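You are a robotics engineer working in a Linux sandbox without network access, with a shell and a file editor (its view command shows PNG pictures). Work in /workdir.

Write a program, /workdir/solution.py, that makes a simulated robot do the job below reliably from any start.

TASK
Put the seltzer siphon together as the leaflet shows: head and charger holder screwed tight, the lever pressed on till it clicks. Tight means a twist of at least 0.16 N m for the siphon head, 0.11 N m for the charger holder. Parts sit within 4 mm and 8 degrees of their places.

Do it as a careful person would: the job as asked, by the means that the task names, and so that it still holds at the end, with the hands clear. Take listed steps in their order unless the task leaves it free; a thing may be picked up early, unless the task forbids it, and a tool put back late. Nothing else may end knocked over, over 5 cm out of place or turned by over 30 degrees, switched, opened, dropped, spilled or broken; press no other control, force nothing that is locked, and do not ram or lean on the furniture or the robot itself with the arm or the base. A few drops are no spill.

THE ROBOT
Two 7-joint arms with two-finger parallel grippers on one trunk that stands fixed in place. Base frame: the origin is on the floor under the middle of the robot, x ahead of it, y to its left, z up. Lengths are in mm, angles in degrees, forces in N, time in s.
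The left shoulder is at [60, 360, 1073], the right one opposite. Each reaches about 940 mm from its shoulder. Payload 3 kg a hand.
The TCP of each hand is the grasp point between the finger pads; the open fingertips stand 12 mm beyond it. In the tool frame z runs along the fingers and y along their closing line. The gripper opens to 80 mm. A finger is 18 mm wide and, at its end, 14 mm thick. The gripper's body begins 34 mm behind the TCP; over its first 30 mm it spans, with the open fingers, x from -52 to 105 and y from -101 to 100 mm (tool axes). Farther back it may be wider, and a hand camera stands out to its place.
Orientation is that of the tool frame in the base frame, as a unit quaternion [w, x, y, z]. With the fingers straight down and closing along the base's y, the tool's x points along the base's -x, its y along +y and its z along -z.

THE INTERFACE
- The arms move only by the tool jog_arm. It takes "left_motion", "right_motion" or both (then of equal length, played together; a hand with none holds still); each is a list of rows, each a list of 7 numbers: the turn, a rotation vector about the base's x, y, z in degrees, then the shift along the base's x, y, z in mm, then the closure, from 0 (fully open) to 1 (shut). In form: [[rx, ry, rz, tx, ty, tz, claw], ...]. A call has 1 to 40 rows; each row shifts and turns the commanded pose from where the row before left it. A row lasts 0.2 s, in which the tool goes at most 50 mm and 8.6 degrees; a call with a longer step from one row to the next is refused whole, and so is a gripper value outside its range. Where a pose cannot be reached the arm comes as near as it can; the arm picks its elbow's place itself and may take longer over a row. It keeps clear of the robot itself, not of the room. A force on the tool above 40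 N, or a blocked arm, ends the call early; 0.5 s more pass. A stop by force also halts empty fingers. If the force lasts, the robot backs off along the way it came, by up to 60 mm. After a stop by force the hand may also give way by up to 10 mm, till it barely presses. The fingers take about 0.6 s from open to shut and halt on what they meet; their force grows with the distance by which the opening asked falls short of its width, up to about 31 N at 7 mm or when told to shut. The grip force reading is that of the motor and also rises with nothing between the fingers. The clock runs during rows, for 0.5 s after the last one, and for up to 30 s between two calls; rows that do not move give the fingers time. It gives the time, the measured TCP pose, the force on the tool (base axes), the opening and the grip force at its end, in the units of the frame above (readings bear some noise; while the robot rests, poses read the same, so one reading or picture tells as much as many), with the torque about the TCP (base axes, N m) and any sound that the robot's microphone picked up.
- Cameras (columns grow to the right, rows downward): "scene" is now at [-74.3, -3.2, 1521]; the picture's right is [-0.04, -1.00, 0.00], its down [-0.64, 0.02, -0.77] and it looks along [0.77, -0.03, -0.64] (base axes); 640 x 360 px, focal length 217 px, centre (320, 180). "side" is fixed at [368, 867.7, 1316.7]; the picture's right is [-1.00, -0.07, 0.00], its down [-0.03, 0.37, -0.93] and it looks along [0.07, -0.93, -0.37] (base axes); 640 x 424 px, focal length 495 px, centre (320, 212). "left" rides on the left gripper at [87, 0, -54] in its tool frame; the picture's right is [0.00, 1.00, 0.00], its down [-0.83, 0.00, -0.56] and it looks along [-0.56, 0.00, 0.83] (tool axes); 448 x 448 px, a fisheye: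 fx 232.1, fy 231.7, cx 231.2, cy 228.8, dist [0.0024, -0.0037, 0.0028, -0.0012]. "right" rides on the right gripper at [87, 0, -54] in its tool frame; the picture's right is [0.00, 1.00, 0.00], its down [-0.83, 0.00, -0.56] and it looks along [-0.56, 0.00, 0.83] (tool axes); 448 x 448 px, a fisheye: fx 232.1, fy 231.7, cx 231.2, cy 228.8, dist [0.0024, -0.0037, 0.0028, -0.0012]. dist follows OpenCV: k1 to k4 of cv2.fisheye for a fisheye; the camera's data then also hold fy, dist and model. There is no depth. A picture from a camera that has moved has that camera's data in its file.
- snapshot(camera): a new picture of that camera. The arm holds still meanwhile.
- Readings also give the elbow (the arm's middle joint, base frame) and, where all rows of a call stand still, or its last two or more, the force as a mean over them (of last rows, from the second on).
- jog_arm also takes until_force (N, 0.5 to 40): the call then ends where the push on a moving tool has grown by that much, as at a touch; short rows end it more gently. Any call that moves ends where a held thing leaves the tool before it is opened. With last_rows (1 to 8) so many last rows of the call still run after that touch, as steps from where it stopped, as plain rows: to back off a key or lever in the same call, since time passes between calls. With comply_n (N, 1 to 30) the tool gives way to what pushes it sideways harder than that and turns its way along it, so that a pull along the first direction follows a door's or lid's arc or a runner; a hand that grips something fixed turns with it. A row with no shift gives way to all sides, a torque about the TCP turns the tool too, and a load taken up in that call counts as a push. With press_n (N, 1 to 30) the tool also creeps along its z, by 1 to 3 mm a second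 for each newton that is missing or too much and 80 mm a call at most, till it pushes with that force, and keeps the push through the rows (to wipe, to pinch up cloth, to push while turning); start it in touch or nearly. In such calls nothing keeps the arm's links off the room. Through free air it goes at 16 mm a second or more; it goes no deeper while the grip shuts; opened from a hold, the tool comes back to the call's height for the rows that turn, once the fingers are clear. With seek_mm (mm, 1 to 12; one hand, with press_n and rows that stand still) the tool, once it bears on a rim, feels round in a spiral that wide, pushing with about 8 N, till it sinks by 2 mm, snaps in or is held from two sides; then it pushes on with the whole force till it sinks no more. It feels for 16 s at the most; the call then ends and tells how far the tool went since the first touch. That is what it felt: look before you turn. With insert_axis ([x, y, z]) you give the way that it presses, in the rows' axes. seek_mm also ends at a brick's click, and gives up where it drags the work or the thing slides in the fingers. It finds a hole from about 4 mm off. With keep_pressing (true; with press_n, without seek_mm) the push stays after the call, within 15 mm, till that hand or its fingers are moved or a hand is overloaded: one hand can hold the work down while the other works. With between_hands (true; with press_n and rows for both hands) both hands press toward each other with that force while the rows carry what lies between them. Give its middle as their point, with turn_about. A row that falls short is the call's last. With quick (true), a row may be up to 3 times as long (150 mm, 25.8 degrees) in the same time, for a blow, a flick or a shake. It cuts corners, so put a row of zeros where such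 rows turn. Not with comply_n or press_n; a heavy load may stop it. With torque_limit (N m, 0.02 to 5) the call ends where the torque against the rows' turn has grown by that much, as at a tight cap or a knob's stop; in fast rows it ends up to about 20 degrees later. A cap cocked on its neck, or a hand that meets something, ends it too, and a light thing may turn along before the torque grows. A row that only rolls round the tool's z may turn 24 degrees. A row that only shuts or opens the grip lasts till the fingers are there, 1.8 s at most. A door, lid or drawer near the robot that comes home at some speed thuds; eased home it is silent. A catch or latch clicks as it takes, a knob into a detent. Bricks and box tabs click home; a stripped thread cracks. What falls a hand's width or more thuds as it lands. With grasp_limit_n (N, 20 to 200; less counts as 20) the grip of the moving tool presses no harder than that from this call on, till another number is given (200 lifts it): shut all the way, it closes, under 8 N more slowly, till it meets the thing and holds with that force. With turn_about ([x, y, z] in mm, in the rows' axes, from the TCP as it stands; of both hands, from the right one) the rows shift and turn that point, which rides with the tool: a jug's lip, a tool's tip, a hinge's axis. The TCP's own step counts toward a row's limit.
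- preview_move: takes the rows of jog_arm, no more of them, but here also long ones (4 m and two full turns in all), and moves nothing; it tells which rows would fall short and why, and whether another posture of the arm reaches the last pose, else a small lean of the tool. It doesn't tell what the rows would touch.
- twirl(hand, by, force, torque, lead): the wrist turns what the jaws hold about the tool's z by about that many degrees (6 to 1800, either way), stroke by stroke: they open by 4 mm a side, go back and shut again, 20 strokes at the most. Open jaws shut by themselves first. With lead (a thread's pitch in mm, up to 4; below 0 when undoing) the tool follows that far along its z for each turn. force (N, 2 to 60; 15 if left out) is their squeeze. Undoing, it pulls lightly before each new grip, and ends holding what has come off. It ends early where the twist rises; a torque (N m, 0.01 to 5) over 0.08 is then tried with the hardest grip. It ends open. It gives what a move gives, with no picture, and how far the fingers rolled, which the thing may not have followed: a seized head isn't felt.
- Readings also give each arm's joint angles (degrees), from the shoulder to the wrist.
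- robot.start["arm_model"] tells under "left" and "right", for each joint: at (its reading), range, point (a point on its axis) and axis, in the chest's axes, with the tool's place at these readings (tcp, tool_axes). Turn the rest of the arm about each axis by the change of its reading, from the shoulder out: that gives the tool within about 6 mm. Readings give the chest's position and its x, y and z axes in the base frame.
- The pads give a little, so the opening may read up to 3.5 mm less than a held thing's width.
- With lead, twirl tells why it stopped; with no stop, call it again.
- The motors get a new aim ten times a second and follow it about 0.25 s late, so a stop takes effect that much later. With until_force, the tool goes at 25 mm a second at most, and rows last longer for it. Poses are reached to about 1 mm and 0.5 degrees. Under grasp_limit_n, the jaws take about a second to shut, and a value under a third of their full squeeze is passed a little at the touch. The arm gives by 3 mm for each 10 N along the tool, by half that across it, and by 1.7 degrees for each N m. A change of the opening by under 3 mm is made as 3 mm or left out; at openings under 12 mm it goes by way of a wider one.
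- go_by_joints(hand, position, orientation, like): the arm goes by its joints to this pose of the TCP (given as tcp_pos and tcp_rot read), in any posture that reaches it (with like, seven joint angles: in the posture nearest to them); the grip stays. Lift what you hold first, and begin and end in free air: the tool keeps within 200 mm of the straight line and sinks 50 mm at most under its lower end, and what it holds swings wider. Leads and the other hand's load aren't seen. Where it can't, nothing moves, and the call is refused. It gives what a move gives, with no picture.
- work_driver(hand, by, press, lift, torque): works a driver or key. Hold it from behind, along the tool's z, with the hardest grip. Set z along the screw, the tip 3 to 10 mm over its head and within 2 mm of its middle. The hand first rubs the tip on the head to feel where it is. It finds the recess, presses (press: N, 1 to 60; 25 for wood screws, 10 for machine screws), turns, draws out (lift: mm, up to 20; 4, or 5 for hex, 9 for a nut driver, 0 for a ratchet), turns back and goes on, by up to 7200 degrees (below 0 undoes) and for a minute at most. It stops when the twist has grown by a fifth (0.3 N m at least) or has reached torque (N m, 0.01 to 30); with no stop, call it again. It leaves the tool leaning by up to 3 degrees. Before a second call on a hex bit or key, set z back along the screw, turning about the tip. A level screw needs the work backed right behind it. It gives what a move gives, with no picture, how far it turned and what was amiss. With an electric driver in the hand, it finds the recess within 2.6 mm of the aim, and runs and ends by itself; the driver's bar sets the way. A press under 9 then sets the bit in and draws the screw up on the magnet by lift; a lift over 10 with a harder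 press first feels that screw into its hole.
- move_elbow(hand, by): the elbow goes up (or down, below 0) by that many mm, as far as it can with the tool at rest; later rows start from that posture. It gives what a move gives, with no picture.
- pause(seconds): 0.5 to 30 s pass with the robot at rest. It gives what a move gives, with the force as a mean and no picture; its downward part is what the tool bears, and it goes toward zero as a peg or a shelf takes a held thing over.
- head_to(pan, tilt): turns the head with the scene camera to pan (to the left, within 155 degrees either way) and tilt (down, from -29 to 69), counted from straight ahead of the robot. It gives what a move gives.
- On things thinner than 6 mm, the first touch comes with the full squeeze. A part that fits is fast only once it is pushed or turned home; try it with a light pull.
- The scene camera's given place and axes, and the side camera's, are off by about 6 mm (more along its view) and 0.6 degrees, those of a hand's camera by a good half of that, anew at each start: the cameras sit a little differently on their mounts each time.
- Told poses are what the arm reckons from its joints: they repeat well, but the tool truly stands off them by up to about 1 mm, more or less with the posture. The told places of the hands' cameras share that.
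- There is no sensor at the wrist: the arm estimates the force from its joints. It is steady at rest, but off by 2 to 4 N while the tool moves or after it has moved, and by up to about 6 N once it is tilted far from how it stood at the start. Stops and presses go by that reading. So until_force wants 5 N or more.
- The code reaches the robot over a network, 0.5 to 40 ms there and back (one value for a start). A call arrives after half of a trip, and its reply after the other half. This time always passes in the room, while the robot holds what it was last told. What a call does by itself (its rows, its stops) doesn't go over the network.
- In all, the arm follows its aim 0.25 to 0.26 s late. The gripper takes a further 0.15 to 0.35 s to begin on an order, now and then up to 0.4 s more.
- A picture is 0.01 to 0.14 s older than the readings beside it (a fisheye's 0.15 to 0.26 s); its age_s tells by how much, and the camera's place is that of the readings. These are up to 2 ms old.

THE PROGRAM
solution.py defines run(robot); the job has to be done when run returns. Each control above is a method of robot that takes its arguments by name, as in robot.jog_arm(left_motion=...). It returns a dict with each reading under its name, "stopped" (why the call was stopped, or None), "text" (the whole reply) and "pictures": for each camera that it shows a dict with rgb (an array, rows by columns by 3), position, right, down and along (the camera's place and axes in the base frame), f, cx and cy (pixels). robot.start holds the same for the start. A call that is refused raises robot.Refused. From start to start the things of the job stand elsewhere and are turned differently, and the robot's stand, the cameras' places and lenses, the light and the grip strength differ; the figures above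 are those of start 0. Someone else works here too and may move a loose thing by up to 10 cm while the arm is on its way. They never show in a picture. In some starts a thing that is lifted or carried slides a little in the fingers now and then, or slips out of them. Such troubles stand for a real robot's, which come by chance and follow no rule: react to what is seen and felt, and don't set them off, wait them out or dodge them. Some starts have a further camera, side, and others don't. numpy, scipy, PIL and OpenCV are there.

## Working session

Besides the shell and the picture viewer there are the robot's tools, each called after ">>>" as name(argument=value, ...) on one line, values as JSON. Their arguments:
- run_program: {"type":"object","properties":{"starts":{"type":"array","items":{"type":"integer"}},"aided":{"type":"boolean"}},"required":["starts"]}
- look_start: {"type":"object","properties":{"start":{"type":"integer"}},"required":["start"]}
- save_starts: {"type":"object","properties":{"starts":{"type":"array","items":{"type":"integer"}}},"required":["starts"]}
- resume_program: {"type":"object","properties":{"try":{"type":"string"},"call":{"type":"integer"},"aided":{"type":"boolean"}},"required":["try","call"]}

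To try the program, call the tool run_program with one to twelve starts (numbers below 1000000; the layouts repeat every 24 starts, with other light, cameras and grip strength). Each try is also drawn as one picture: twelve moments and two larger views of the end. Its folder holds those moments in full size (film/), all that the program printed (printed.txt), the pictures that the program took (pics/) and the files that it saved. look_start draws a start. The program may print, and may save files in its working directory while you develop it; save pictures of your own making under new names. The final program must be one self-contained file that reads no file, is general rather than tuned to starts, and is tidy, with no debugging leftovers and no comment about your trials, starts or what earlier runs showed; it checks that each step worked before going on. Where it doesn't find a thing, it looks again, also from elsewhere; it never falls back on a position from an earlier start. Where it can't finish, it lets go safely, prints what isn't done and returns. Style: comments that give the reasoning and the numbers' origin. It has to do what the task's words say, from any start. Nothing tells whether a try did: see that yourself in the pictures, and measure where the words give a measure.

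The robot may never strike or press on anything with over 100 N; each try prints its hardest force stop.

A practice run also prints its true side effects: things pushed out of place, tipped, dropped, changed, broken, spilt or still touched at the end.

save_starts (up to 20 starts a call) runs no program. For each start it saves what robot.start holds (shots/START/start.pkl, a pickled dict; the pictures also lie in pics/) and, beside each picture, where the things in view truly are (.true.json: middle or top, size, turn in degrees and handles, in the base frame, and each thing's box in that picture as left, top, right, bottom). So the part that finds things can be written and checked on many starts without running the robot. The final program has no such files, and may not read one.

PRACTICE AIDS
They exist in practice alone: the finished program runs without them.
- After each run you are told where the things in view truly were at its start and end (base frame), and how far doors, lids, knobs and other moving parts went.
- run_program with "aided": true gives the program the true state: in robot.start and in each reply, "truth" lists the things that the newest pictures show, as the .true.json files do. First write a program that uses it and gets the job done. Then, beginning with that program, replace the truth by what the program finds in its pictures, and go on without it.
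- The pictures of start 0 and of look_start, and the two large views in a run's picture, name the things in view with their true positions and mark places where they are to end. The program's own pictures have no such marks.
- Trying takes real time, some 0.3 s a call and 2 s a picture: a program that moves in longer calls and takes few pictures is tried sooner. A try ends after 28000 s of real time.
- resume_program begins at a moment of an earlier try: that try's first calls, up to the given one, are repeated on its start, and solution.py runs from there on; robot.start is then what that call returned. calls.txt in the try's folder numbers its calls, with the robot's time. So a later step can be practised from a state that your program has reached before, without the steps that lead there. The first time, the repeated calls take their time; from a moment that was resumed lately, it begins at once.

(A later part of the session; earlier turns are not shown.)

```bash
cd /workdir && python3 dev/build.py && awk 'length>100' solution.py | wc -l && python3 -c "import solution" && sed -n 1,430p src/g_job.py
```

```text
0

# ---------------------------------------------------------------------------- handling the parts

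class Grip(NamedTuple):
    """A way to take a part. Point and lines are in the part's own frame."""
    point: tuple  # what comes between the pads
    depth: float  # how far that is beyond the TCP; the pads end at 12
    width: float  # what the opening then reads
    lines: tuple  # the directions in which the jaws may close
    tilts: tuple  # how far the hand may lean, about that direction
    spare: float = 22.0  # how much wider the jaws open
    final: bool = True  # whether it can put the part on, or only bring it within better reach

    @property
    def opening(self):
        return min(self.width + self.spare, 80)


STEEP, LEANING = (0, 12, -12), (0, 12, -12, 24, -24, 35, -35)
SLANTED = LEANING + (45, -45, 55, -55)
# From the side, with 10 mm between camera and bench and between gripper and spout.
HOLD = Grip((0, 0, 99), 6, 61.4, AROUND, (75,))
# Each part is taken as deeply as its seat allows, so that it can slide a little and still be held.
GRIPS = {
    "bottle": [HOLD, Grip((0, 0, 168), 2, 34.7, AROUND, LEANING)],
    "sleeve": [Grip((0, 0, 40), 4, 25.3, AROUND, SLANTED, spare=26),  # under the flange
               Grip((0, 0, 11), 5, 25.3, AROUND, SLANTED, final=False),
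               Grip((0, 0, 29.5), 3, 59, ENDWISE, LEANING, spare=12, final=False)],
    "seal": [Grip((0, 0, 2.5), 1, 31.9, AROUND, STEEP),
             Grip((0, 0, 2.5), 6, 31.9, level(*range(0, 360, 12)), LEANING, spare=12, final=False),
             Grip((0, 0, 2.5), 6, 5, ENDWISE, SLANTED, final=False)],
    # By the stub, to push it home. The corners of leaning fingers have to clear the flange.
    "tube": [Grip((0, 0, 174), 3, 11.2, AROUND, STEEP),
             Grip((0, 0, 174), 6, 11.2, AROUND, SLANTED[len(STEEP):]),
             *(Grip((0, 0, z), 6, 7.5, AROUND, SLANTED, spare=12, final=False)
               for z in (130, 95, 60))],
    "head": [Grip((0, 0, 29.5), 3, 45.9, level(43, 137, 223, 317), LEANING),  # past its spout
             Grip((0, 0, 8), 5, 47.8, AROUND, SLANTED, final=False),
             Grip((0, SOCKET, 34), 3, 23.8, level(0, 180), SLANTED, final=False),
             Grip((38, 0, 37), 4, 8.2, level(90, 270), SLANTED, final=False)],
    "lever": [Grip((0, 0, 8), 6, 18.3, level(90, 270), LEANING),
              Grip((-21, 0, 6), 8, 61.5, level(0, 180), SLANTED, spare=12, final=False),
              Grip((-24, 0, 5.5), 8, 9.4, ENDWISE, LEANING, final=False)],
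    "charger": [Grip((0, 0, 44), 3, 17.4, AROUND, SLANTED),
                Grip((0, 0, 33), 6, 17.4, AROUND, LEANING, spare=12, final=False),
                Grip((0, 0, 32.5), 5, 65, ENDWISE, LEANING, spare=12, final=False)],
    "holder": [Grip((0, 0, 37), 3.5, 31.3, AROUND, SLANTED),
               Grip((0, 0, 30), 7, 31.3, AROUND, LEANING, spare=10, final=False),
               Grip((0, 0, 11), 5, 31.3, AROUND, SLANTED, spare=12, final=False),
               # End to end, and off the axis, since a finger would fit into the bore.
               *(Grip((0, y, 28.5), 3.5, 57, ENDWISE, LEANING, spare=12, final=False)
                 for y in (9, -9))],
}
FINAL_GRIPS = {name: [grip for grip in grips if grip.final] for name, grips in GRIPS.items()}
# For screwing the hand is upright, and on the holder the fingers go round above the lever.
SCREW_GRIPS = {"head": GRIPS["head"][0]._replace(tilts=(0,), point=(0, 0, 32)),
               "holder": GRIPS["holder"][0]._replace(tilts=(0,), point=(0, 0, 47))}


class Seat(NamedTuple):
    """Where and how a part goes on. Heights are counted from its place in the finished siphon."""
    base: str
    point: tuple  # that place, in the frame of the base
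    stops: tuple  # the heights at which it is lined up, each 5 mm before a rim has to pass another
    entered: float  # it has to get this low to count as being on
    rest: float = 0.0  # where it sits at first: on the start of its thread, if it has one
    rim: float = -np.inf  # the fingertips stop at this height, short of a rim below them


SEATS = {
    "sleeve": Seat("bottle", (0, 0, 123), (60,), 45, rim=59),  # it slides the rest of the way
    "seal": Seat("bottle", (0, 0, 182), (20,), 19, rim=1),
    "tube": Seat("seal", (0, 0, -155), (165,), 4),
    "head": Seat("bottle", (0, 0, 166), (44, 29), 9, rest=6.4),
    "lever": Seat("head", (0, 0, 54), (15,), 6),
    "charger": Seat("head", (0, SOCKET, 22), (33,), 10),
    "holder": Seat("head", (0, SOCKET, 37), (55, 18), 8, rest=4.3),
}
CLEAR = 20.0  # a part arrives this far above its first stop, in case it has slid on the way
TOUCH = 7.0  # N: the least that stands out from the force reading's error
PUSH = 31.0  # N: push fits take 25 at the most


class Plan(NamedTuple):
    cost: float = np.inf
    hand: str = None
    grip: Grip = None
    grasp: np.ndarray = None  # the tool's pose in the part's frame
    place: np.ndarray = None


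COST = operator.attrgetter("cost")


def slant(tools):
    """The cost of leaning: a hand that points straight down is the most exact."""
    tilt = np.degrees(np.arccos(np.clip(-tools[..., 2, 2], -1, 1)))
    return (tilt / 30) ** 2 + (np.maximum(tilt - 60, 0) / 5) ** 2


def stretch(points):
    """The cost of working over these points. Straight down, a hand reaches out by 770 mm."""
    far = np.max([length((points - SHOULDERS[hand])[:, :2]) for hand in HANDS], 0)
    return (np.maximum(far - 690, 0) / 30) ** 2


def tip_height(tools, opening):
    corners = [(x, side * (opening / 2 + 12), 12, 1) for x in (9, -9) for side in (1, -1)]
    return (tools[..., 2, :] @ np.transpose(corners)).min(-1)


def off_bench(tools, grip):
    """The lift, if any, that keeps the fingertips a millimetre over the bench."""
    return np.maximum(TABLE + 1 - tip_height(tools, grip.opening), 0)


def grasps(grip, pose):
    """The tool poses that take a part, which has this pose, with this grip."""
    lines, axis, tools = np.array(grip.lines) @ pose[:3, :3].T, pose[:3, 2], []
    if grip.lines is AROUND and 10 < lean(pose) < 170:
        # A hand that is rolled about a lying part holds it less deeply, but reaches farther.
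        lines = [turn(*roll * axis)[:3, :3] @ np.cross(axis, way * UP) for way in (1, -1)
                 for roll in ((0,) if grip.final else (0, 20, -20))]
    for line, tilt in itertools.product(lines, grip.tilts):
        slope = math.degrees(math.atan2(line[2], length(line[:2])))
        if abs(slope) < 22:
            jaws = shift(*carried(pose, grip.point)) @ turn(z=heading(line) - 90) @ turn(x=slope)
            tool = turn(y=180 - tilt) @ shift(z=-grip.depth)
            tools.append(jaws @ shift(z=off_bench(jaws @ tool, grip) / jaws[2, 2]) @ tool)
    return np.reshape(tools, (-1, 4, 4))


def approach(grip, tools):
    """From where the hand comes to a grasp: from above the glasses (88 mm), or from the side."""
    if grip is HOLD:
        return -60 * unit(tools[..., :3, 2] * (1, 1, 0))
    return np.maximum(TABLE + 108 - tools[..., 2, 3:], 45) * UP


def hover(name):
    """How high a thing is carried over the bench. If the bottle slips, it has to land upright."""
    return 8 if name == "bottle" else 15


def all_round(pose, step=20):
    """The pose, turned to all sides about the vertical through its origin."""
    there = shift(*pose[:3, 3])
    return np.array([there @ turn(z=yaw) @ inverse(there) @ pose for yaw in range(0, 360, step)])


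def tipped(name, rest, pose):
    """A way to rest, tipped toward the pose. Let go like that, the part ends the turn by itself.

    Head and lever right themselves from 36 degrees, and return to a side from 30.
    """
    axis = unit(np.cross(rest[:3, :3] @ pose[2, :3], UP))
    return grounded(name, turn(*(30 if lean(rest) < 1 else 20) * axis) @ rest)


class Handling(Bench):
    """Takes parts up and sets them down."""

    def __init__(self, robot):
        super().__init__(robot)
        # For each hand: the move that gets it clear of what it is at, and how it grips.
        self.retreats, self.grips = dict.fromkeys(HANDS), dict.fromkeys(HANDS, HOLD)
        self.mishaps = []  # the grips and tool poses of grasps that didn't work out

    def group(self, name):
        return self.siphon if name == "bottle" else [self.things[name]]

    def supports(self, body):
        return [other for other in self.standing(body) if other.covers(body.middle)]

    @contextlib.contextmanager
    def without(self, bodies):
        """For planning with things that will be elsewhere by then."""
        known = self.things
        self.things = {name: body for name, body in known.items() if body not in bodies}
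        yield
        self.things = known

    def picks(self, group, grips):
        """The ways to take the group by its first body, the best one first."""
        pose, picks = group[0].pose, []
        for hand, grip in itertools.product(HANDS, grips):
            tools = grasps(grip, pose)
            costs = slant(tools) + self.rate(hand, tools, grip.opening,
                                             group + self.supports(group[0]), approach(grip, tools))
            depths = ((carried(pose, grip.point) - tools[:, :3, 3]) * tools[:, :3, 2]).sum(1)
            # The pads' very ends hold badly, and so do jaws that aren't level.
            costs += 4 * ramp(depths, 10.5, 12.5) + 3 * ramp(abs(tools[:, 2, 1]), 0.2, 0.35)
            # Under the spout a hand may have room enough, but no way up.
            raised = np.hstack([placed_balls(shift(z=z) @ tools, hand_balls(grip.opening))
                                for z in (130, 175, 220)])
            costs += 15 * (gaps(raised, cloud(self.standing(*group))) < 5)
            for failed in (tool for its, tool in self.mishaps if its is grip and len(tools)):
                costs += (8 * ramp(length(turn_between(failed, tools)), 50, 0)
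                          + 4 * (abs(tools[:, 2, 2] - failed[2, 2]) < 0.01))
            picks += [Plan(cost, hand, grip, inverse(pose) @ tool)
                      for cost, tool in zip(costs, tools) if cost < np.inf]
        return sorted(picks, key=COST)

    def plan(self, name, pose, grips, places, lift, aim=(), extra=0.0):
        """The best way to take a part from the pose to one of the places, coming from above."""
        group, best, tried = self.group(name), Plan(), set()
        there = [Body(body.shape, pose @ inverse(group[0].pose) @ body.pose) for body in group]
        extra = extra + length(turn_between(pose, places)) / 150  # turning it takes time
        # Where any turn of the part's axis will do, grasps that differ by such a turn end alike.
        telling = 2 if len(places) > 1 and max(map(lean, places)) < 1 else slice(3)
        with self.without(group):
            for pick in self.picks(there, grips):
                kind = (pick.hand, pick.grip, *pick.grasp[telling, :3].round(2).flat)
                if kind not in tried and not self.held(pick.hand):
                    tried.add(kind)
                    whole = self.placing(pick, places, lift, aim, extra, best.cost)
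                    best = min(best, whole, key=COST)
        return best

    def placing(self, pick, places, lift, aim=(), extra=0.0, to_beat=np.inf):
        """The plan, carried on to the best of the places."""
        # Where the fingertips get to the bench first, the part is let go that much too high.
        drops, places = off_bench(places @ pick.grasp, pick.grip), np.array(places)
        places[:, 2, 3] += drops
        tools, extra = places @ pick.grasp, extra + drops
        # With its camera toward its own shoulder the wrist has the most room to turn.
        outward = unit((tools[:, :3, 3] - SHOULDERS[pick.hand]) * (1, 1, 0))
        costs = pick.cost + extra + slant(tools) + (1 + (tools[:, :3, 0] * outward).sum(1)) / 2
        costs[(costs >= min(to_beat, BARRED)) | (abs(tools[:, 2, 1]) > 0.5)] = np.inf
        open_ = np.isfinite(costs)
        costs[open_] += self.rate(pick.hand, tools[open_], pick.grip.opening, aim, lift * UP)
        return pick._replace(cost=costs.min(), place=places[costs.argmin()])

    def close_on(self, name, hand, grip, grasp):
        """Brings the hand to the grasp and shuts it. A grasp that fails is avoided from then on."""
        body = self.things[name]
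        try:
            self.reach_for(name, hand, grip, grasp)
            self.grip(hand, 0)
            # The pads give, and most of all where only their tips reach a flat part.
            if not -5 < self.opening(hand) - grip.width < 2.8:
                raise Trouble(f"the fingers didn't close on the {name} as they should")
        except Trouble as trouble:
            if not isinstance(trouble, Gone) or self.refutals(body) > 1:  # else it has been moved
                self.mishaps.append((grip, body.pose @ grasp))
            raise

    def reach_for(self, name, hand, grip, grasp):
        """Looks at the thing from close by, then feels its way to the grasp."""
        body = self.things[name]
        aim = [body, *self.supports(body), *(self.siphon if name in self.built else ())]
        self.grips[hand], self.closure[hand] = grip, 1 - grip.opening / 80
        back = shift(*approach(grip, body.pose @ grasp))
        self.travel(hand, back @ body.pose @ grasp, aim, rest=2)
        self.confirm(name, hand)
        self.retreats[hand] = back
        self.slide(hand, back @ body.pose @ grasp)
        if self.slide(hand, body.pose @ grasp, 5, until_force=10, rest=1):
            raise Trouble(f"the hand met something on its way to the {name}")
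        if name not in self.built:
            self.refit(name, hand)  # a loose part may be moved up to the last moment
        self.slide(hand, body.pose @ grasp)
        if self.short_of(hand, body.pose @ grasp) > 3:
            raise Trouble(f"the hand can't get to the {name}")

    def take(self, name, plan):
        self.close_on(name, plan.hand, plan.grip, plan.grasp)
        self.grasps[plan.hand], change = plan.grasp, inverse(self.things[name].pose @ plan.grasp)
        for body in self.group(name):
            body.pose, body.hand = change @ body.pose, plan.hand

    def has_hold(self, hand):
        """Fingers that have lost their part are shut, or on their way there with no force."""
        squeezing = self.opening(hand) > 3 and self.now[hand + "_grip_force"] > 5
        return squeezing and bool(self.held(hand))

    def check_hold(self, hand):
        if not self.has_hold(hand):
            raise Trouble("the part has slipped out of the fingers")

    def lift(self, name, plan):
        """Takes the part and lifts it clear of what it stood in or on."""
        body = self.things[name]
        top = cloud(self.supports(body))[:, 2].max(initial=TABLE) if name != "bottle" else TABLE
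        height = top - cloud([body])[:, 2].min() + hover(name)
        self.take(name, plan)
        if self.rise(plan.hand, height, 10):
            raise Trouble(f"the {name} didn't come up")
        self.retreats[plan.hand] = None
        self.check_hold(plan.hand)

    def carry(self, name, place):
        """Takes a thing to this place at 150 mm a second; the tall bottle goes half as fast."""
        body = self.things[name]
        self.travel(body.hand, place @ inverse(body.pose), step=15 if name == "bottle" else 30)
        self.check_hold(body.hand)

    def let_go(self, hand):
        """Opens the hand and draws it back. What it had stays where it is."""
        for body in self.held(hand):
            body.pose, body.hand = self.pose(hand) @ body.pose, None
        if self.closure[hand] == 1:
            self.grip(hand, max(self.grips[hand].opening, self.opening(hand) + 10))
        self.draw_back(hand)

    def draw_back(self, hand):
        back, self.retreats[hand] = self.retreats[hand], None
        if back is not None and self.slide(hand, back @ self.pose(hand), 12, rest=1):
            raise Trouble(f"the {hand} hand is caught")

    def sink(self, hand, by, force=TOUCH):
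        """Straight down, ever more slowly, till the force is met. Tells whether it was."""
        shares = 1 - np.linspace(1, 0, np.clip(math.ceil(by / 1.5), 1, 40) + 1)[1:] ** 1.5
        return self.jog(hand, [shift(z=-by * share) @ self.pose(hand) for share in shares],
                        until_force=force)

    def set_down(self, name, plan):
        """Sets what the hand has down on the bench."""
        hand, body = plan.hand, self.things[name]
        goal = plan.place @ inverse(body.pose)
        self.carry(name, shift(z=hover(name)) @ plan.place)
        self.retreats[hand] = shift(*approach(plan.grip, goal))
        if not self.sink(hand, hover(name) + 10):
            raise Trouble(f"the {name} found nothing to stand on")
        self.let_go(hand)
        if self.rest_on_bench(name) > 10 and name in self.survey([name]):
            raise Trouble(f"the {name} has rolled away")

    def rest_on_bench(self, name):
        """Takes a thing to have settled into the nearest way to rest. Returns by what angle."""
        pose = self.things[name].pose
        rest = max(RESTS[name], key=lambda each: each[2, :3] @ pose[2, :3])
        rest = turn(z=turn_between(rest, pose)[2]) @ rest
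        change = shift(*(pose - rest)[:2, 3]) @ rest @ inverse(pose)
        for body in self.group(name):
            body.pose = change @ body.pose
        return lean(change)

    def spots(self, name, room):
        """Points of the bench, first the part's own, and their costs.

        The best ones have this much room around them and lie near to both arms.
        """
        points = np.mgrid[self.edge + 60:800:20, -300:301:20, TABLE:TABLE + 1].reshape(3, -1).T
        points = np.vstack([(*self.things[name].pose[:2, 3], TABLE), points])
        costs = stretch(points) + ramp(points[:, 0] - self.edge, 120, 60)
        for body in self.standing(*self.group(name)):
            apart = cdist(points[:, :2], cloud([body])[:300, :2]).min(1)
            costs += (np.maximum(room - apart, 0) / 35) ** 2
            costs[1:][apart[1:] < 50] = np.inf
        apart = cdist(points[:, :2], self.strangers[:, :2]).min(1, initial=np.inf)
        return points, costs + (np.maximum(80 - apart, 0) / 15) ** 2

    def lay_bys(self, name):
        """The best spot to lay a thing down and two others, each turned to all sides."""
        points, costs = (each[1:] for each in self.spots(name, 170))
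        for _ in range(3):
            point = points[costs.argmin()]
            costs[length(points - point) < 120] = np.inf
            yield all_round(shift(*point[:2]), 45)

    def detour(self, name, seats, lift):
        """A plan to lay a part where, and turned so that, it can well be taken to be put on."""
        pose, best = self.things[name].pose, Plan()
        for spot in self.lay_bys(name):
            places, costs = [], []
            for rest in RESTS[name]:
                # Where that takes more than one move, the first is to get it nearer to upright,
                # or else to turn another side of it toward the hands.
                onward = 30 + lean(rest) / 3.5 - length(turn_between(pose, spot @ rest)) / 30
                if lean(rest) < 91:
                    onward = np.minimum(onward, [
                        self.plan(name, place, FINAL_GRIPS[name], seats, lift, self.siphon).cost
                        for place in spot @ rest])
                places += [*spot @ rest, *spot @ tipped(name, rest, pose)]
                costs += [*onward, *onward + 6]
            best = min(best, self.plan(name, pose, GRIPS[name], np.array(places), 15, extra=costs),
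                       key=COST)
            if best.cost < 20:
                break
        return best

    def holding(self, name):
        """The start of a plan for a thing that a hand has already."""
        body = self.things[name]
        return Plan(0, body.hand, self.grips[body.hand], inverse(body.pose))

    def put_aside(self, name):
        """Lays down what a hand has."""
        plan = min((self.placing(self.holding(name), spot @ rest, 15)
                    for spot in self.lay_bys(name) for rest in RESTS[name]), key=COST)
        if plan.cost == np.inf:
            raise Trouble(f"there is no room to lay the {name} down")
        self.set_down(name, plan)


# ---------------------------------------------------------------------------- the job

THREAD = 720.0  # both threads take two turns
TIGHT = 0.26  # N m: the larger of the twists asked for, and 0.1 for the reading's error
# Where a part is tried when it lands on a rim. The fits leave about 1 mm of play.
PECKS = [(0, 0), *1.6 * np.array(level(0, 120, 240, 60, 180, 300))[:, :2]]


def overshoot(force):
    """How much deeper a hand has to aim to meet this force: the arm yields 0.6 mm a newton."""
    return 0.6 * force + 3


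def stroke_poses(name, hand, pose):
    """The tool's poses along the clockwise stroke that suits the wrist's span best."""
    tools = grasps(SCREW_GRIPS[name], pose)
    middle = heading(pose[:3, 3] - SHOULDERS[hand]) - 45 * SIDE[hand]
    first = tools[abs(spots_of(tools, hand)[:, 3] - middle - 95).argmin()]
    return np.array([first @ turn(z=by) for by in np.linspace(0, 190, 7)])


class Job(Handling):
    def __init__(self, robot):
        super().__init__(robot)
        self.turned, self.vain_searches = {"head": 0.0, "holder": 0.0}, 0

    def hold_for(self, name, place):
        """The best way to hold the bottle at this place while the other hand screws the part."""
        seat, best = place @ inverse(self.things["bottle"].pose) @ self.seat(name), Plan()
        with self.without(self.siphon):
            holds = self.picks([Body(SHAPES["bottle"], place)], [HOLD])
        for hold in holds:
            if hold.cost < best.cost:
                arm, tool = self.arms[hold.hand], place @ hold.grasp
```

```bash
cd /workdir && sed -n 430,830p src/g_job.py
```

```text
                arm, tool = self.arms[hold.hand], place @ hold.grasp
                holding = arm.balls(arm.reach(tool[None])[0][0], tool, HOLD.width)
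                arm = self.arms[OTHER[hold.hand]]
                tools = stroke_poses(name, arm.hand, seat)
                tools = np.concatenate([tools, shift(z=45) @ tools])
                joints, cost = arm.reach(tools)
                cost += jostling(arm.balls(joints, tools, SCREW_GRIPS[name].opening), holding)
                if hold.cost + cost.max() < min(best.cost, BARRED):
                    best = hold._replace(cost=hold.cost + cost.max())
        return best

    def blocking(self, name, points):
        """What it costs to take a part while the siphon stands at each of the points."""
        radius = 60 if SEATS[name].base == "head" else 31  # with the spout, or the bottle alone
        least = np.full(len(points), 30.0)
        with self.without(self.siphon):
            picks = self.picks([self.things[name]], GRIPS[name])
        for hand, grip in {(pick.hand, pick.grip) for pick in picks}:
            own = [pick for pick in picks if (pick.hand, pick.grip) == (hand, grip)]
            tools = self.things[name].pose @ np.array([pick.grasp for pick in own])
            arm = self.arms[hand]
            for pick, balls in zip(own, arm.balls(arm.reach(tools)[0], tools, grip.opening)):
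                balls = balls[balls[:, 2] - balls[:, 3] < TABLE + 260]
                room = (cdist(points[:, :2], balls[:, :2]) - balls[:, 3]).min(1) - radius
                least = np.minimum(least, pick.cost + crowding(room) + 2 * (not grip.final))
        return least

    def make_room(self, name, staying=0.0):
        """Moves the bottle, if need be, to where both hands can work on it and round it."""
        bottle = self.things[name]
        points, costs = self.spots(name, 100)
        costs += sum(self.blocking(part, points) for part in SEATS
                     if self.things.get(part) in self.standing(*self.siphon))
        costs[0] += staying
        costs[1:] += 3 + length(points[1:] - points[0]) / 200
        chosen = np.argsort(costs)[:12]
        places = np.array([shift(*points[n] - points[0]) @ bottle.pose for n in chosen])
        screwed = "holder" if "holder" in self.built else "head"
        costs = costs[chosen] + [self.hold_for(screwed, place).cost / 2 for place in places]
        if chosen[costs.argmin()] != 0:
            grips = GRIPS[name][:2 if len(self.built) == 1 else 1]  # the neck is free only at first
            turns = 1 if screwed == "holder" else 8  # the holder stands off the bottle's axis
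            places = np.concatenate([all_round(place, 360 // turns) for place in places])
            plan = self.plan(name, bottle.pose, grips, places, 15, extra=np.repeat(costs, turns))
            if plan.cost == np.inf:
                raise Trouble("the bottle can't be brought to a free place")
            self.lift(name, plan)
            self.set_down(name, plan)
            self.confirm(name, plan.hand)
            self.park(plan.hand)

    def seat(self, name, pose=None):
        """The part's place on the siphon. All but the lever keep the turn that they come with."""
        place = self.things[SEATS[name].base].pose @ shift(*SEATS[name].point)
        if name == "lever" or pose is None:
            return place
        return shift(*place[:3, 3]) @ turn(z=heading(pose[:3, 0]))

    def fetch(self, name):
        """Gets the part into a hand and over its seat. Returns that hand."""
        lift = SEATS[name].stops[0] + CLEAR
        for moves_left in (3, 2, 1, 0):
            body = self.things[name]
            seats = all_round(self.seat(name), 360 if name == "lever" else 20)
            plan = (self.placing(self.holding(name), seats, lift, self.siphon) if body.hand else
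                    self.plan(name, body.pose, FINAL_GRIPS[name], seats, lift, self.siphon))
            if body.hand or plan.cost < 12 or not moves_left:
                break
            detour = self.detour(name, seats, lift)
            if detour.cost + 3 >= plan.cost:
                break
            self.lift(name, detour)
            self.set_down(name, detour)
            self.park(detour.hand)
        if plan.cost == np.inf:
            if body.hand:
                self.put_aside(name)
            raise Trouble(f"no hand can put the {name} on")
        if not body.hand:
            self.lift(name, plan)
        self.carry(name, shift(z=lift) @ plan.place)
        return plan.hand

    def height(self, name):
        """How far the part is above its seat."""
        body = self.things[name]
        pose = self.pose(body.hand) @ body.pose if body.hand else body.pose
        return pose[2, 3] - self.seat(name)[2, 3]

    def line_up(self, name, hand, within, aside=(0, 0)):
        """Looks and corrects till the part hangs straight over its seat."""
        body = self.things[name]
        for looks in range(5):
            self.check_hold(hand)
            self.sight(hand, body)
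            pose = self.pose(hand) @ body.pose
            goal = shift(*aside, self.height(name)) @ self.seat(name, pose)
            if self.slide(hand, goal @ inverse(body.pose), 5, 2):
                break
            if length(goal[:3, 3] - pose[:3, 3]) < within + 0.3 * looks:
                return
        raise Trouble(f"the {name} can't be lined up")

    def insert(self, name, hand):
        """Lines the part up and lowers it, a little to a side each time that it lands on a rim."""
        stops = SEATS[name].stops
        lower = {"tube": self.push_tube, "lever": self.push_lever}.get(name, self.lay_on)
        for aside in PECKS:
            for stop in stops:
                self.line_up(name, hand, 5)
                if self.rise(hand, stop - self.height(name), 4, until_force=8, rest=2):
                    raise Trouble(f"the {name} met something above its seat")
            self.line_up(name, hand, 1, aside)
            if lower(name, hand):
                return
            self.rise(hand, stops[0] + CLEAR - self.height(name), 8, rest=2)
        raise Trouble(f"the {name} doesn't go down to its seat")

    def lay_on(self, name, hand):
        """Lowers the part gently. Like the two pushes, it tells whether the part has entered."""
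        room = tip_height(self.pose(hand), self.opening(hand)) - self.seat(name)[2, 3]
        self.sink(hand, np.clip(room - SEATS[name].rim, 1, self.height(name) + overshoot(TOUCH)))
        return self.height(name) < SEATS[name].entered

    def push_tube(self, name, hand):
        """Pushes the tube through the seal in one go, and draws both to the bottle's middle.

        Where the seal lay far to a side, only a second push gets the tube into the sleeve.
        """
        for _ in range(2):
            self.sink(hand, self.height(name) + overshoot(PUSH), PUSH)
            stub = carried(self.pose(hand) @ self.things[name].pose, SHAPES[name].top)
            self.slide(hand, shift(*self.seat("seal")[:2, 3] - stub[:2]) @ self.pose(hand), 2)
            if self.height(name) < SEATS[name].entered:
                self.things["seal"].pose = self.seat("seal")
                return True
        return False

    def push_lever(self, name, hand):
        """Sets the lever on its pin and looks before it pushes: a miss could upset the siphon."""
        self.sink(hand, self.height(name) - 3)  # to just short of the catch
        self.sight(hand, self.things[name])
        pose = self.pose(hand) @ self.things[name].pose
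        x, y, z = (pose - self.seat(name))[:3, 3]
        if math.hypot(x, y) > 2.5 or z > SEATS[name].entered or lean(pose) > 8:
            return False
        self.sink(hand, z + overshoot(PUSH), PUSH)
        return True

    def bring(self, name):
        """Takes the part to its seat and lets go of it. Returns the hand, which is above it."""
        hand, body, stop = self.fetch(name), self.things[name], SEATS[name].stops[0]
        self.watch(OTHER[hand], self.seat(name)[:3, 3] + stop * UP, self.height(name))
        above, self.heard = self.pose(hand), ""
        try:
            self.insert(name, hand)
        finally:
            self.retreats[hand] = shift(z=(above - self.pose(hand))[2, 3])
        self.retreats[hand] = shift(*-50 * self.pose(hand)[:3, 2])
        self.let_go(hand)
        body.pose = shift(z=SEATS[name].rest) @ self.seat(name, body.pose)
        return hand

    def press_lever(self, hand):
        """Presses on the hub with the shut fingertips, harder than the pads could hold it."""
        lever, aim = self.things["lever"], [self.things["lever"], *self.siphon]
        tools = all_round(tool_pose(carried(lever.pose, lever.shape.top + (15 + 12) * UP)))
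        costs = self.rate(hand, tools, 0, aim) + length(turn_between(self.pose(hand), tools)) / 90
        self.closure[hand] = 1.0
        self.travel_to_best(hand, tools, costs, aim)
        self.retreats[hand] = shift(z=45)
        self.sink(hand, 15 + overshoot(PUSH + 2), PUSH + 2)
        self.draw_back(hand)
        self.grip(hand, 80)
        if not self.clicked:
            raise Trouble("the lever didn't click")

    def sits(self, name, pictures, height=0.0):
        """Whether the pictures show the part on its seat, at this height.

        A fit holds a part more exactly than a picture tells, so it is then taken to be right
        there. Only the seal lies loose, and may be off to a side.
        """
        body, others, point = self.things[name], self.standing(), SHAPES[name].top
        spread = [11, 11, 1, 0, 0, 0] if name == "seal" else [2, 2, 4, 0, 0, 14 * (name == "lever")]
        search(pictures, lambda _: [body], Play([body], spread), others, 1500)
        fit(pictures, [body], [Play([body], [2, 2, 2, 1, 1, 3], shift(*carried(body.pose, point)))],
            others, (3, 2))
        if (agreement(pictures, body, others) < STILL_THERE
                or name == "sleeve" and not flange_shows(pictures[0], body)):
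            if name not in self.built:
                del self.things[name]
            raise Gone(f"the {name} isn't to be seen on the siphon")
        due = shift(z=height) @ self.seat(name, body.pose)
        if name == "seal":
            due[:2, 3] = body.pose[:2, 3]
        x, y, z = carried(body.pose, point) - carried(due, point)
        if math.hypot(x, y, max(z, 0)) > 3.8 or length(turn_between(due, body.pose)) > 7:
            return False
        body.pose = due
        return True

    def view(self, name):
        """Pictures of the part's seat from two sides; of the sleeve's, the first is from above."""
        top = carried(self.seat(name), SHAPES[name].top)
        if name == "sleeve":
            self.travel("left", tool_pose((*top[:2], LOOKOUT), -60), rest=2)
        else:
            self.watch("left", top)
        self.watch("right", top)
        return self.sight("left")

    def in_seat(self, name):
        """Looks whether a part has fallen into its seat, which the survey can hardly tell."""
        pictures, rest, known = self.view(name), SEATS[name].rest, dict(self.things)
        self.park_both()
        body = self.things[name] = Body(SHAPES[name], shift(z=rest) @ self.seat(name))
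        if name == "head":
            body.pose = turned_head(body.pose, pictures, [])
            self.sits(name, pictures, rest)
            # What is behind an empty seat can pass for a slim part, though hardly from two sides.
            if name not in ("tube", "charger") or agreement(pictures, body, self.standing()) > 0.52:
                return True
        self.things = known
        return False

    def put(self, name):
        rest, hand = SEATS[name].rest, "left"
        # After a trouble the part may be there already. A lever that has clicked has to stay,
        # since a pull on it would lift the siphon.
        caught = name == "lever" and self.clicked
        if not (self.on_siphon(name) and (caught or self.sits(name, self.view(name), rest))):
            self.park_both()
            hand = self.bring(name)
        if name == "lever":
            if not self.clicked:
                self.press_lever(hand)
        elif not self.sits(name, self.sight(hand), rest):
            raise Trouble(f"the {name} doesn't sit in its place")
        self.built.append(name)
        for hidden in {"head": ("sleeve", "seal", "tube"), "holder": ("charger",)}.get(name, ()):
            del self.things[hidden]

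    @property
    def clicked(self):
        return "snap" in self.heard or "click" in self.heard

    def screw(self, name):
        """One hand holds the bottle and the other turns the part, stroke by stroke."""
        bottle = self.things["bottle"]
        if self.hold_for(name, bottle.pose).cost == np.inf:
            self.make_room("bottle", staying=np.inf)
        hold = self.hold_for(name, bottle.pose)
        if hold.cost == np.inf:
            raise Trouble("the bottle can't be held where it stands")
        self.close_on("bottle", hold.hand, HOLD, hold.grasp)
        for _ in range(7):
            twist = self.stroke(name, OTHER[hold.hand])
            if twist > TIGHT:
                break
        else:
            raise Trouble(f"the {name} doesn't get tight")
        print(f"The {name} is tight: {twist:.2f} N m after {self.turned[name]:.0f} degrees.")
        self.park(OTHER[hold.hand])
        self.let_go(hold.hand)

    def twist(self, hand):
        """The twist between the two hands, counted against clockwise turning."""
        return (self.now[hand + "_moment"][2] - self.now[OTHER[hand] + "_moment"][2]) / 2

    def roll(self, name, hand, by, step, **options):
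        """Turns the gripped part clockwise, by step a row. Returns why it stopped."""
        before, body = self.pose(hand), self.things[name]
        stopped = self.slide(hand, before @ turn(z=by), swing=step, **options)
        done = -turn_between(before, self.pose(hand))[2]
        self.turned[name] += done
        lead = min(done / THREAD * SEATS[name].rest, self.height(name))
        body.pose = body.pose @ turn(z=-done) @ shift(z=-lead)
        return stopped

    def stroke(self, name, hand):
        """Grips the part, turns it by 190 degrees at most and lets go. Returns the twist met."""
        grip, pose = SCREW_GRIPS[name], self.things[name].pose
        self.close_on(name, hand, grip, inverse(pose) @ stroke_poses(name, hand, pose)[0])
        idle = borne = self.twist(hand)
        for _ in range(2):
            # The stop comes 0.25 s late, so the end of the thread is met slowly.
            step = 6 if self.turned[name] + 95 < THREAD - 45 else 2.4
            if self.roll(name, hand, 95, step, press_n=4, torque_limit=0.42):
                for _ in range(6):  # a stop takes the load off, and may be the reading's noise
                    self.roll(name, hand, 1.5, 1, rest=2)
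                    borne = self.twist(hand)
                    if borne - idle > TIGHT + 0.1:
                        break
                break
        if borne == idle:
            self.rise(hand, 2)  # takes the push off, or the hand would drop as it opens
        self.grip(hand, grip.opening)
        # The reading's error depends on the posture, so the twist is what goes on letting go.
        met = min(borne - idle, borne - self.twist(hand))
        self.draw_back(hand)
        return met

    def check(self, name):
        """Looks the siphon over from two sides: nothing may stand proud or askew."""
        pictures = self.view(name)
        for part in self.built[1:]:
            if part in self.things and not self.sits(part, pictures):
                raise Trouble(f"the {part} doesn't sit in its place")

    def free_hands(self, name, keeping):
        """Draws both hands back, the upper one first. The part is kept or laid down."""
        for hand in sorted(HANDS, key=lambda each: -self.pose(each)[2, 3]):
            load = [each for each in ("bottle", name) if self.things.get(each) in self.held(hand)]
            if self.has_hold(hand):
                self.draw_back(hand)
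                if "bottle" in load:
                    self.put_aside("bottle")
            else:
                if load and self.retreats[hand] is None:
                    self.retreats[hand] = shift(*approach(self.grips[hand], self.pose(hand)))
                self.let_go(hand)
                if "bottle" in load:
                    self.rest_on_bench("bottle")
                elif load:
                    del self.things[name]
        self.park_both()
        if any(map(self.held, HANDS)) and not keeping:
            self.put_aside(name)
            self.park_both()
            del self.things[name]  # it may lie otherwise than it seemed to in the fingers

    def recover(self, name, keeping):
        """Gets the hands clear and looks at the bench anew."""
        self.free_hands(name, keeping)
        missing = self.survey([name] if self.calibrated else LANDMARKS + LOOSE)
        self.vain_searches += name in missing or "bottle" in missing
        if "bottle" in missing:
            raise Trouble("the bottle is nowhere to be seen")
        # A weak match for a grey part may be no more than the glint of a glass.
        if name in missing or SIGNS[name][0] == GREY and self.scores[name] < SURE:
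            if not self.in_seat(name) and name in missing:
                raise Trouble(f"the {name} is nowhere to be seen")
        if name != "bottle" and not self.on_siphon(name):
            self.make_room("bottle", staying=-6)

    def attempt(self, step, name):
        """Tries a step till it works: with a new look each time, a new grip every second time."""
        self.vain_searches = 0
        for tries in range(8):
            try:
                if tries or name not in self.things:
                    self.recover(name, keeping=tries % 2)
                self.park_both()
                step(self, name)
                return True
            except (Trouble, self.robot.Refused) as trouble:
                print(f"{name}: {trouble}")
            if self.vain_searches > 2:
                break
        return False

    def leave(self, name):
        """Lays down what a hand still has and takes both hands away."""
        for _ in range(2):
            try:
                return self.free_hands(name, keeping=False)
            except (Trouble, self.robot.Refused) as trouble:
                print(f"The hands aren't clear: {trouble}")


STEPS = {
    "stand the body in the clear": (Job.make_room, "bottle"),
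    "put the sleeve in": (Job.put, "sleeve"),
    "lay the seal on": (Job.put, "seal"),
    "push the riser tube in": (Job.put, "tube"),
    "set the head on": (Job.put, "head"),
    "screw the head tight": (Job.screw, "head"),
    "press the lever on": (Job.put, "lever"),
    "put the charger in": (Job.put, "charger"),
    "set the holder on": (Job.put, "holder"),
    "screw the holder tight": (Job.screw, "holder"),
    "see that all sits in its place": (Job.check, "lever"),
}


def run(robot):
    job, to_do = Job(robot), list(STEPS)
    try:
        while to_do and job.attempt(*STEPS[to_do[0]]):
            to_do.pop(0)
    except Exception as error:  # whatever the reason, the hands have to let go
        print(f"Giving up: {error!r}")
    job.leave(STEPS[to_do[0]][1] if to_do else "bottle")
    print("Not done: " + "; ".join(to_do) if to_do else "The siphon is put together.")
```

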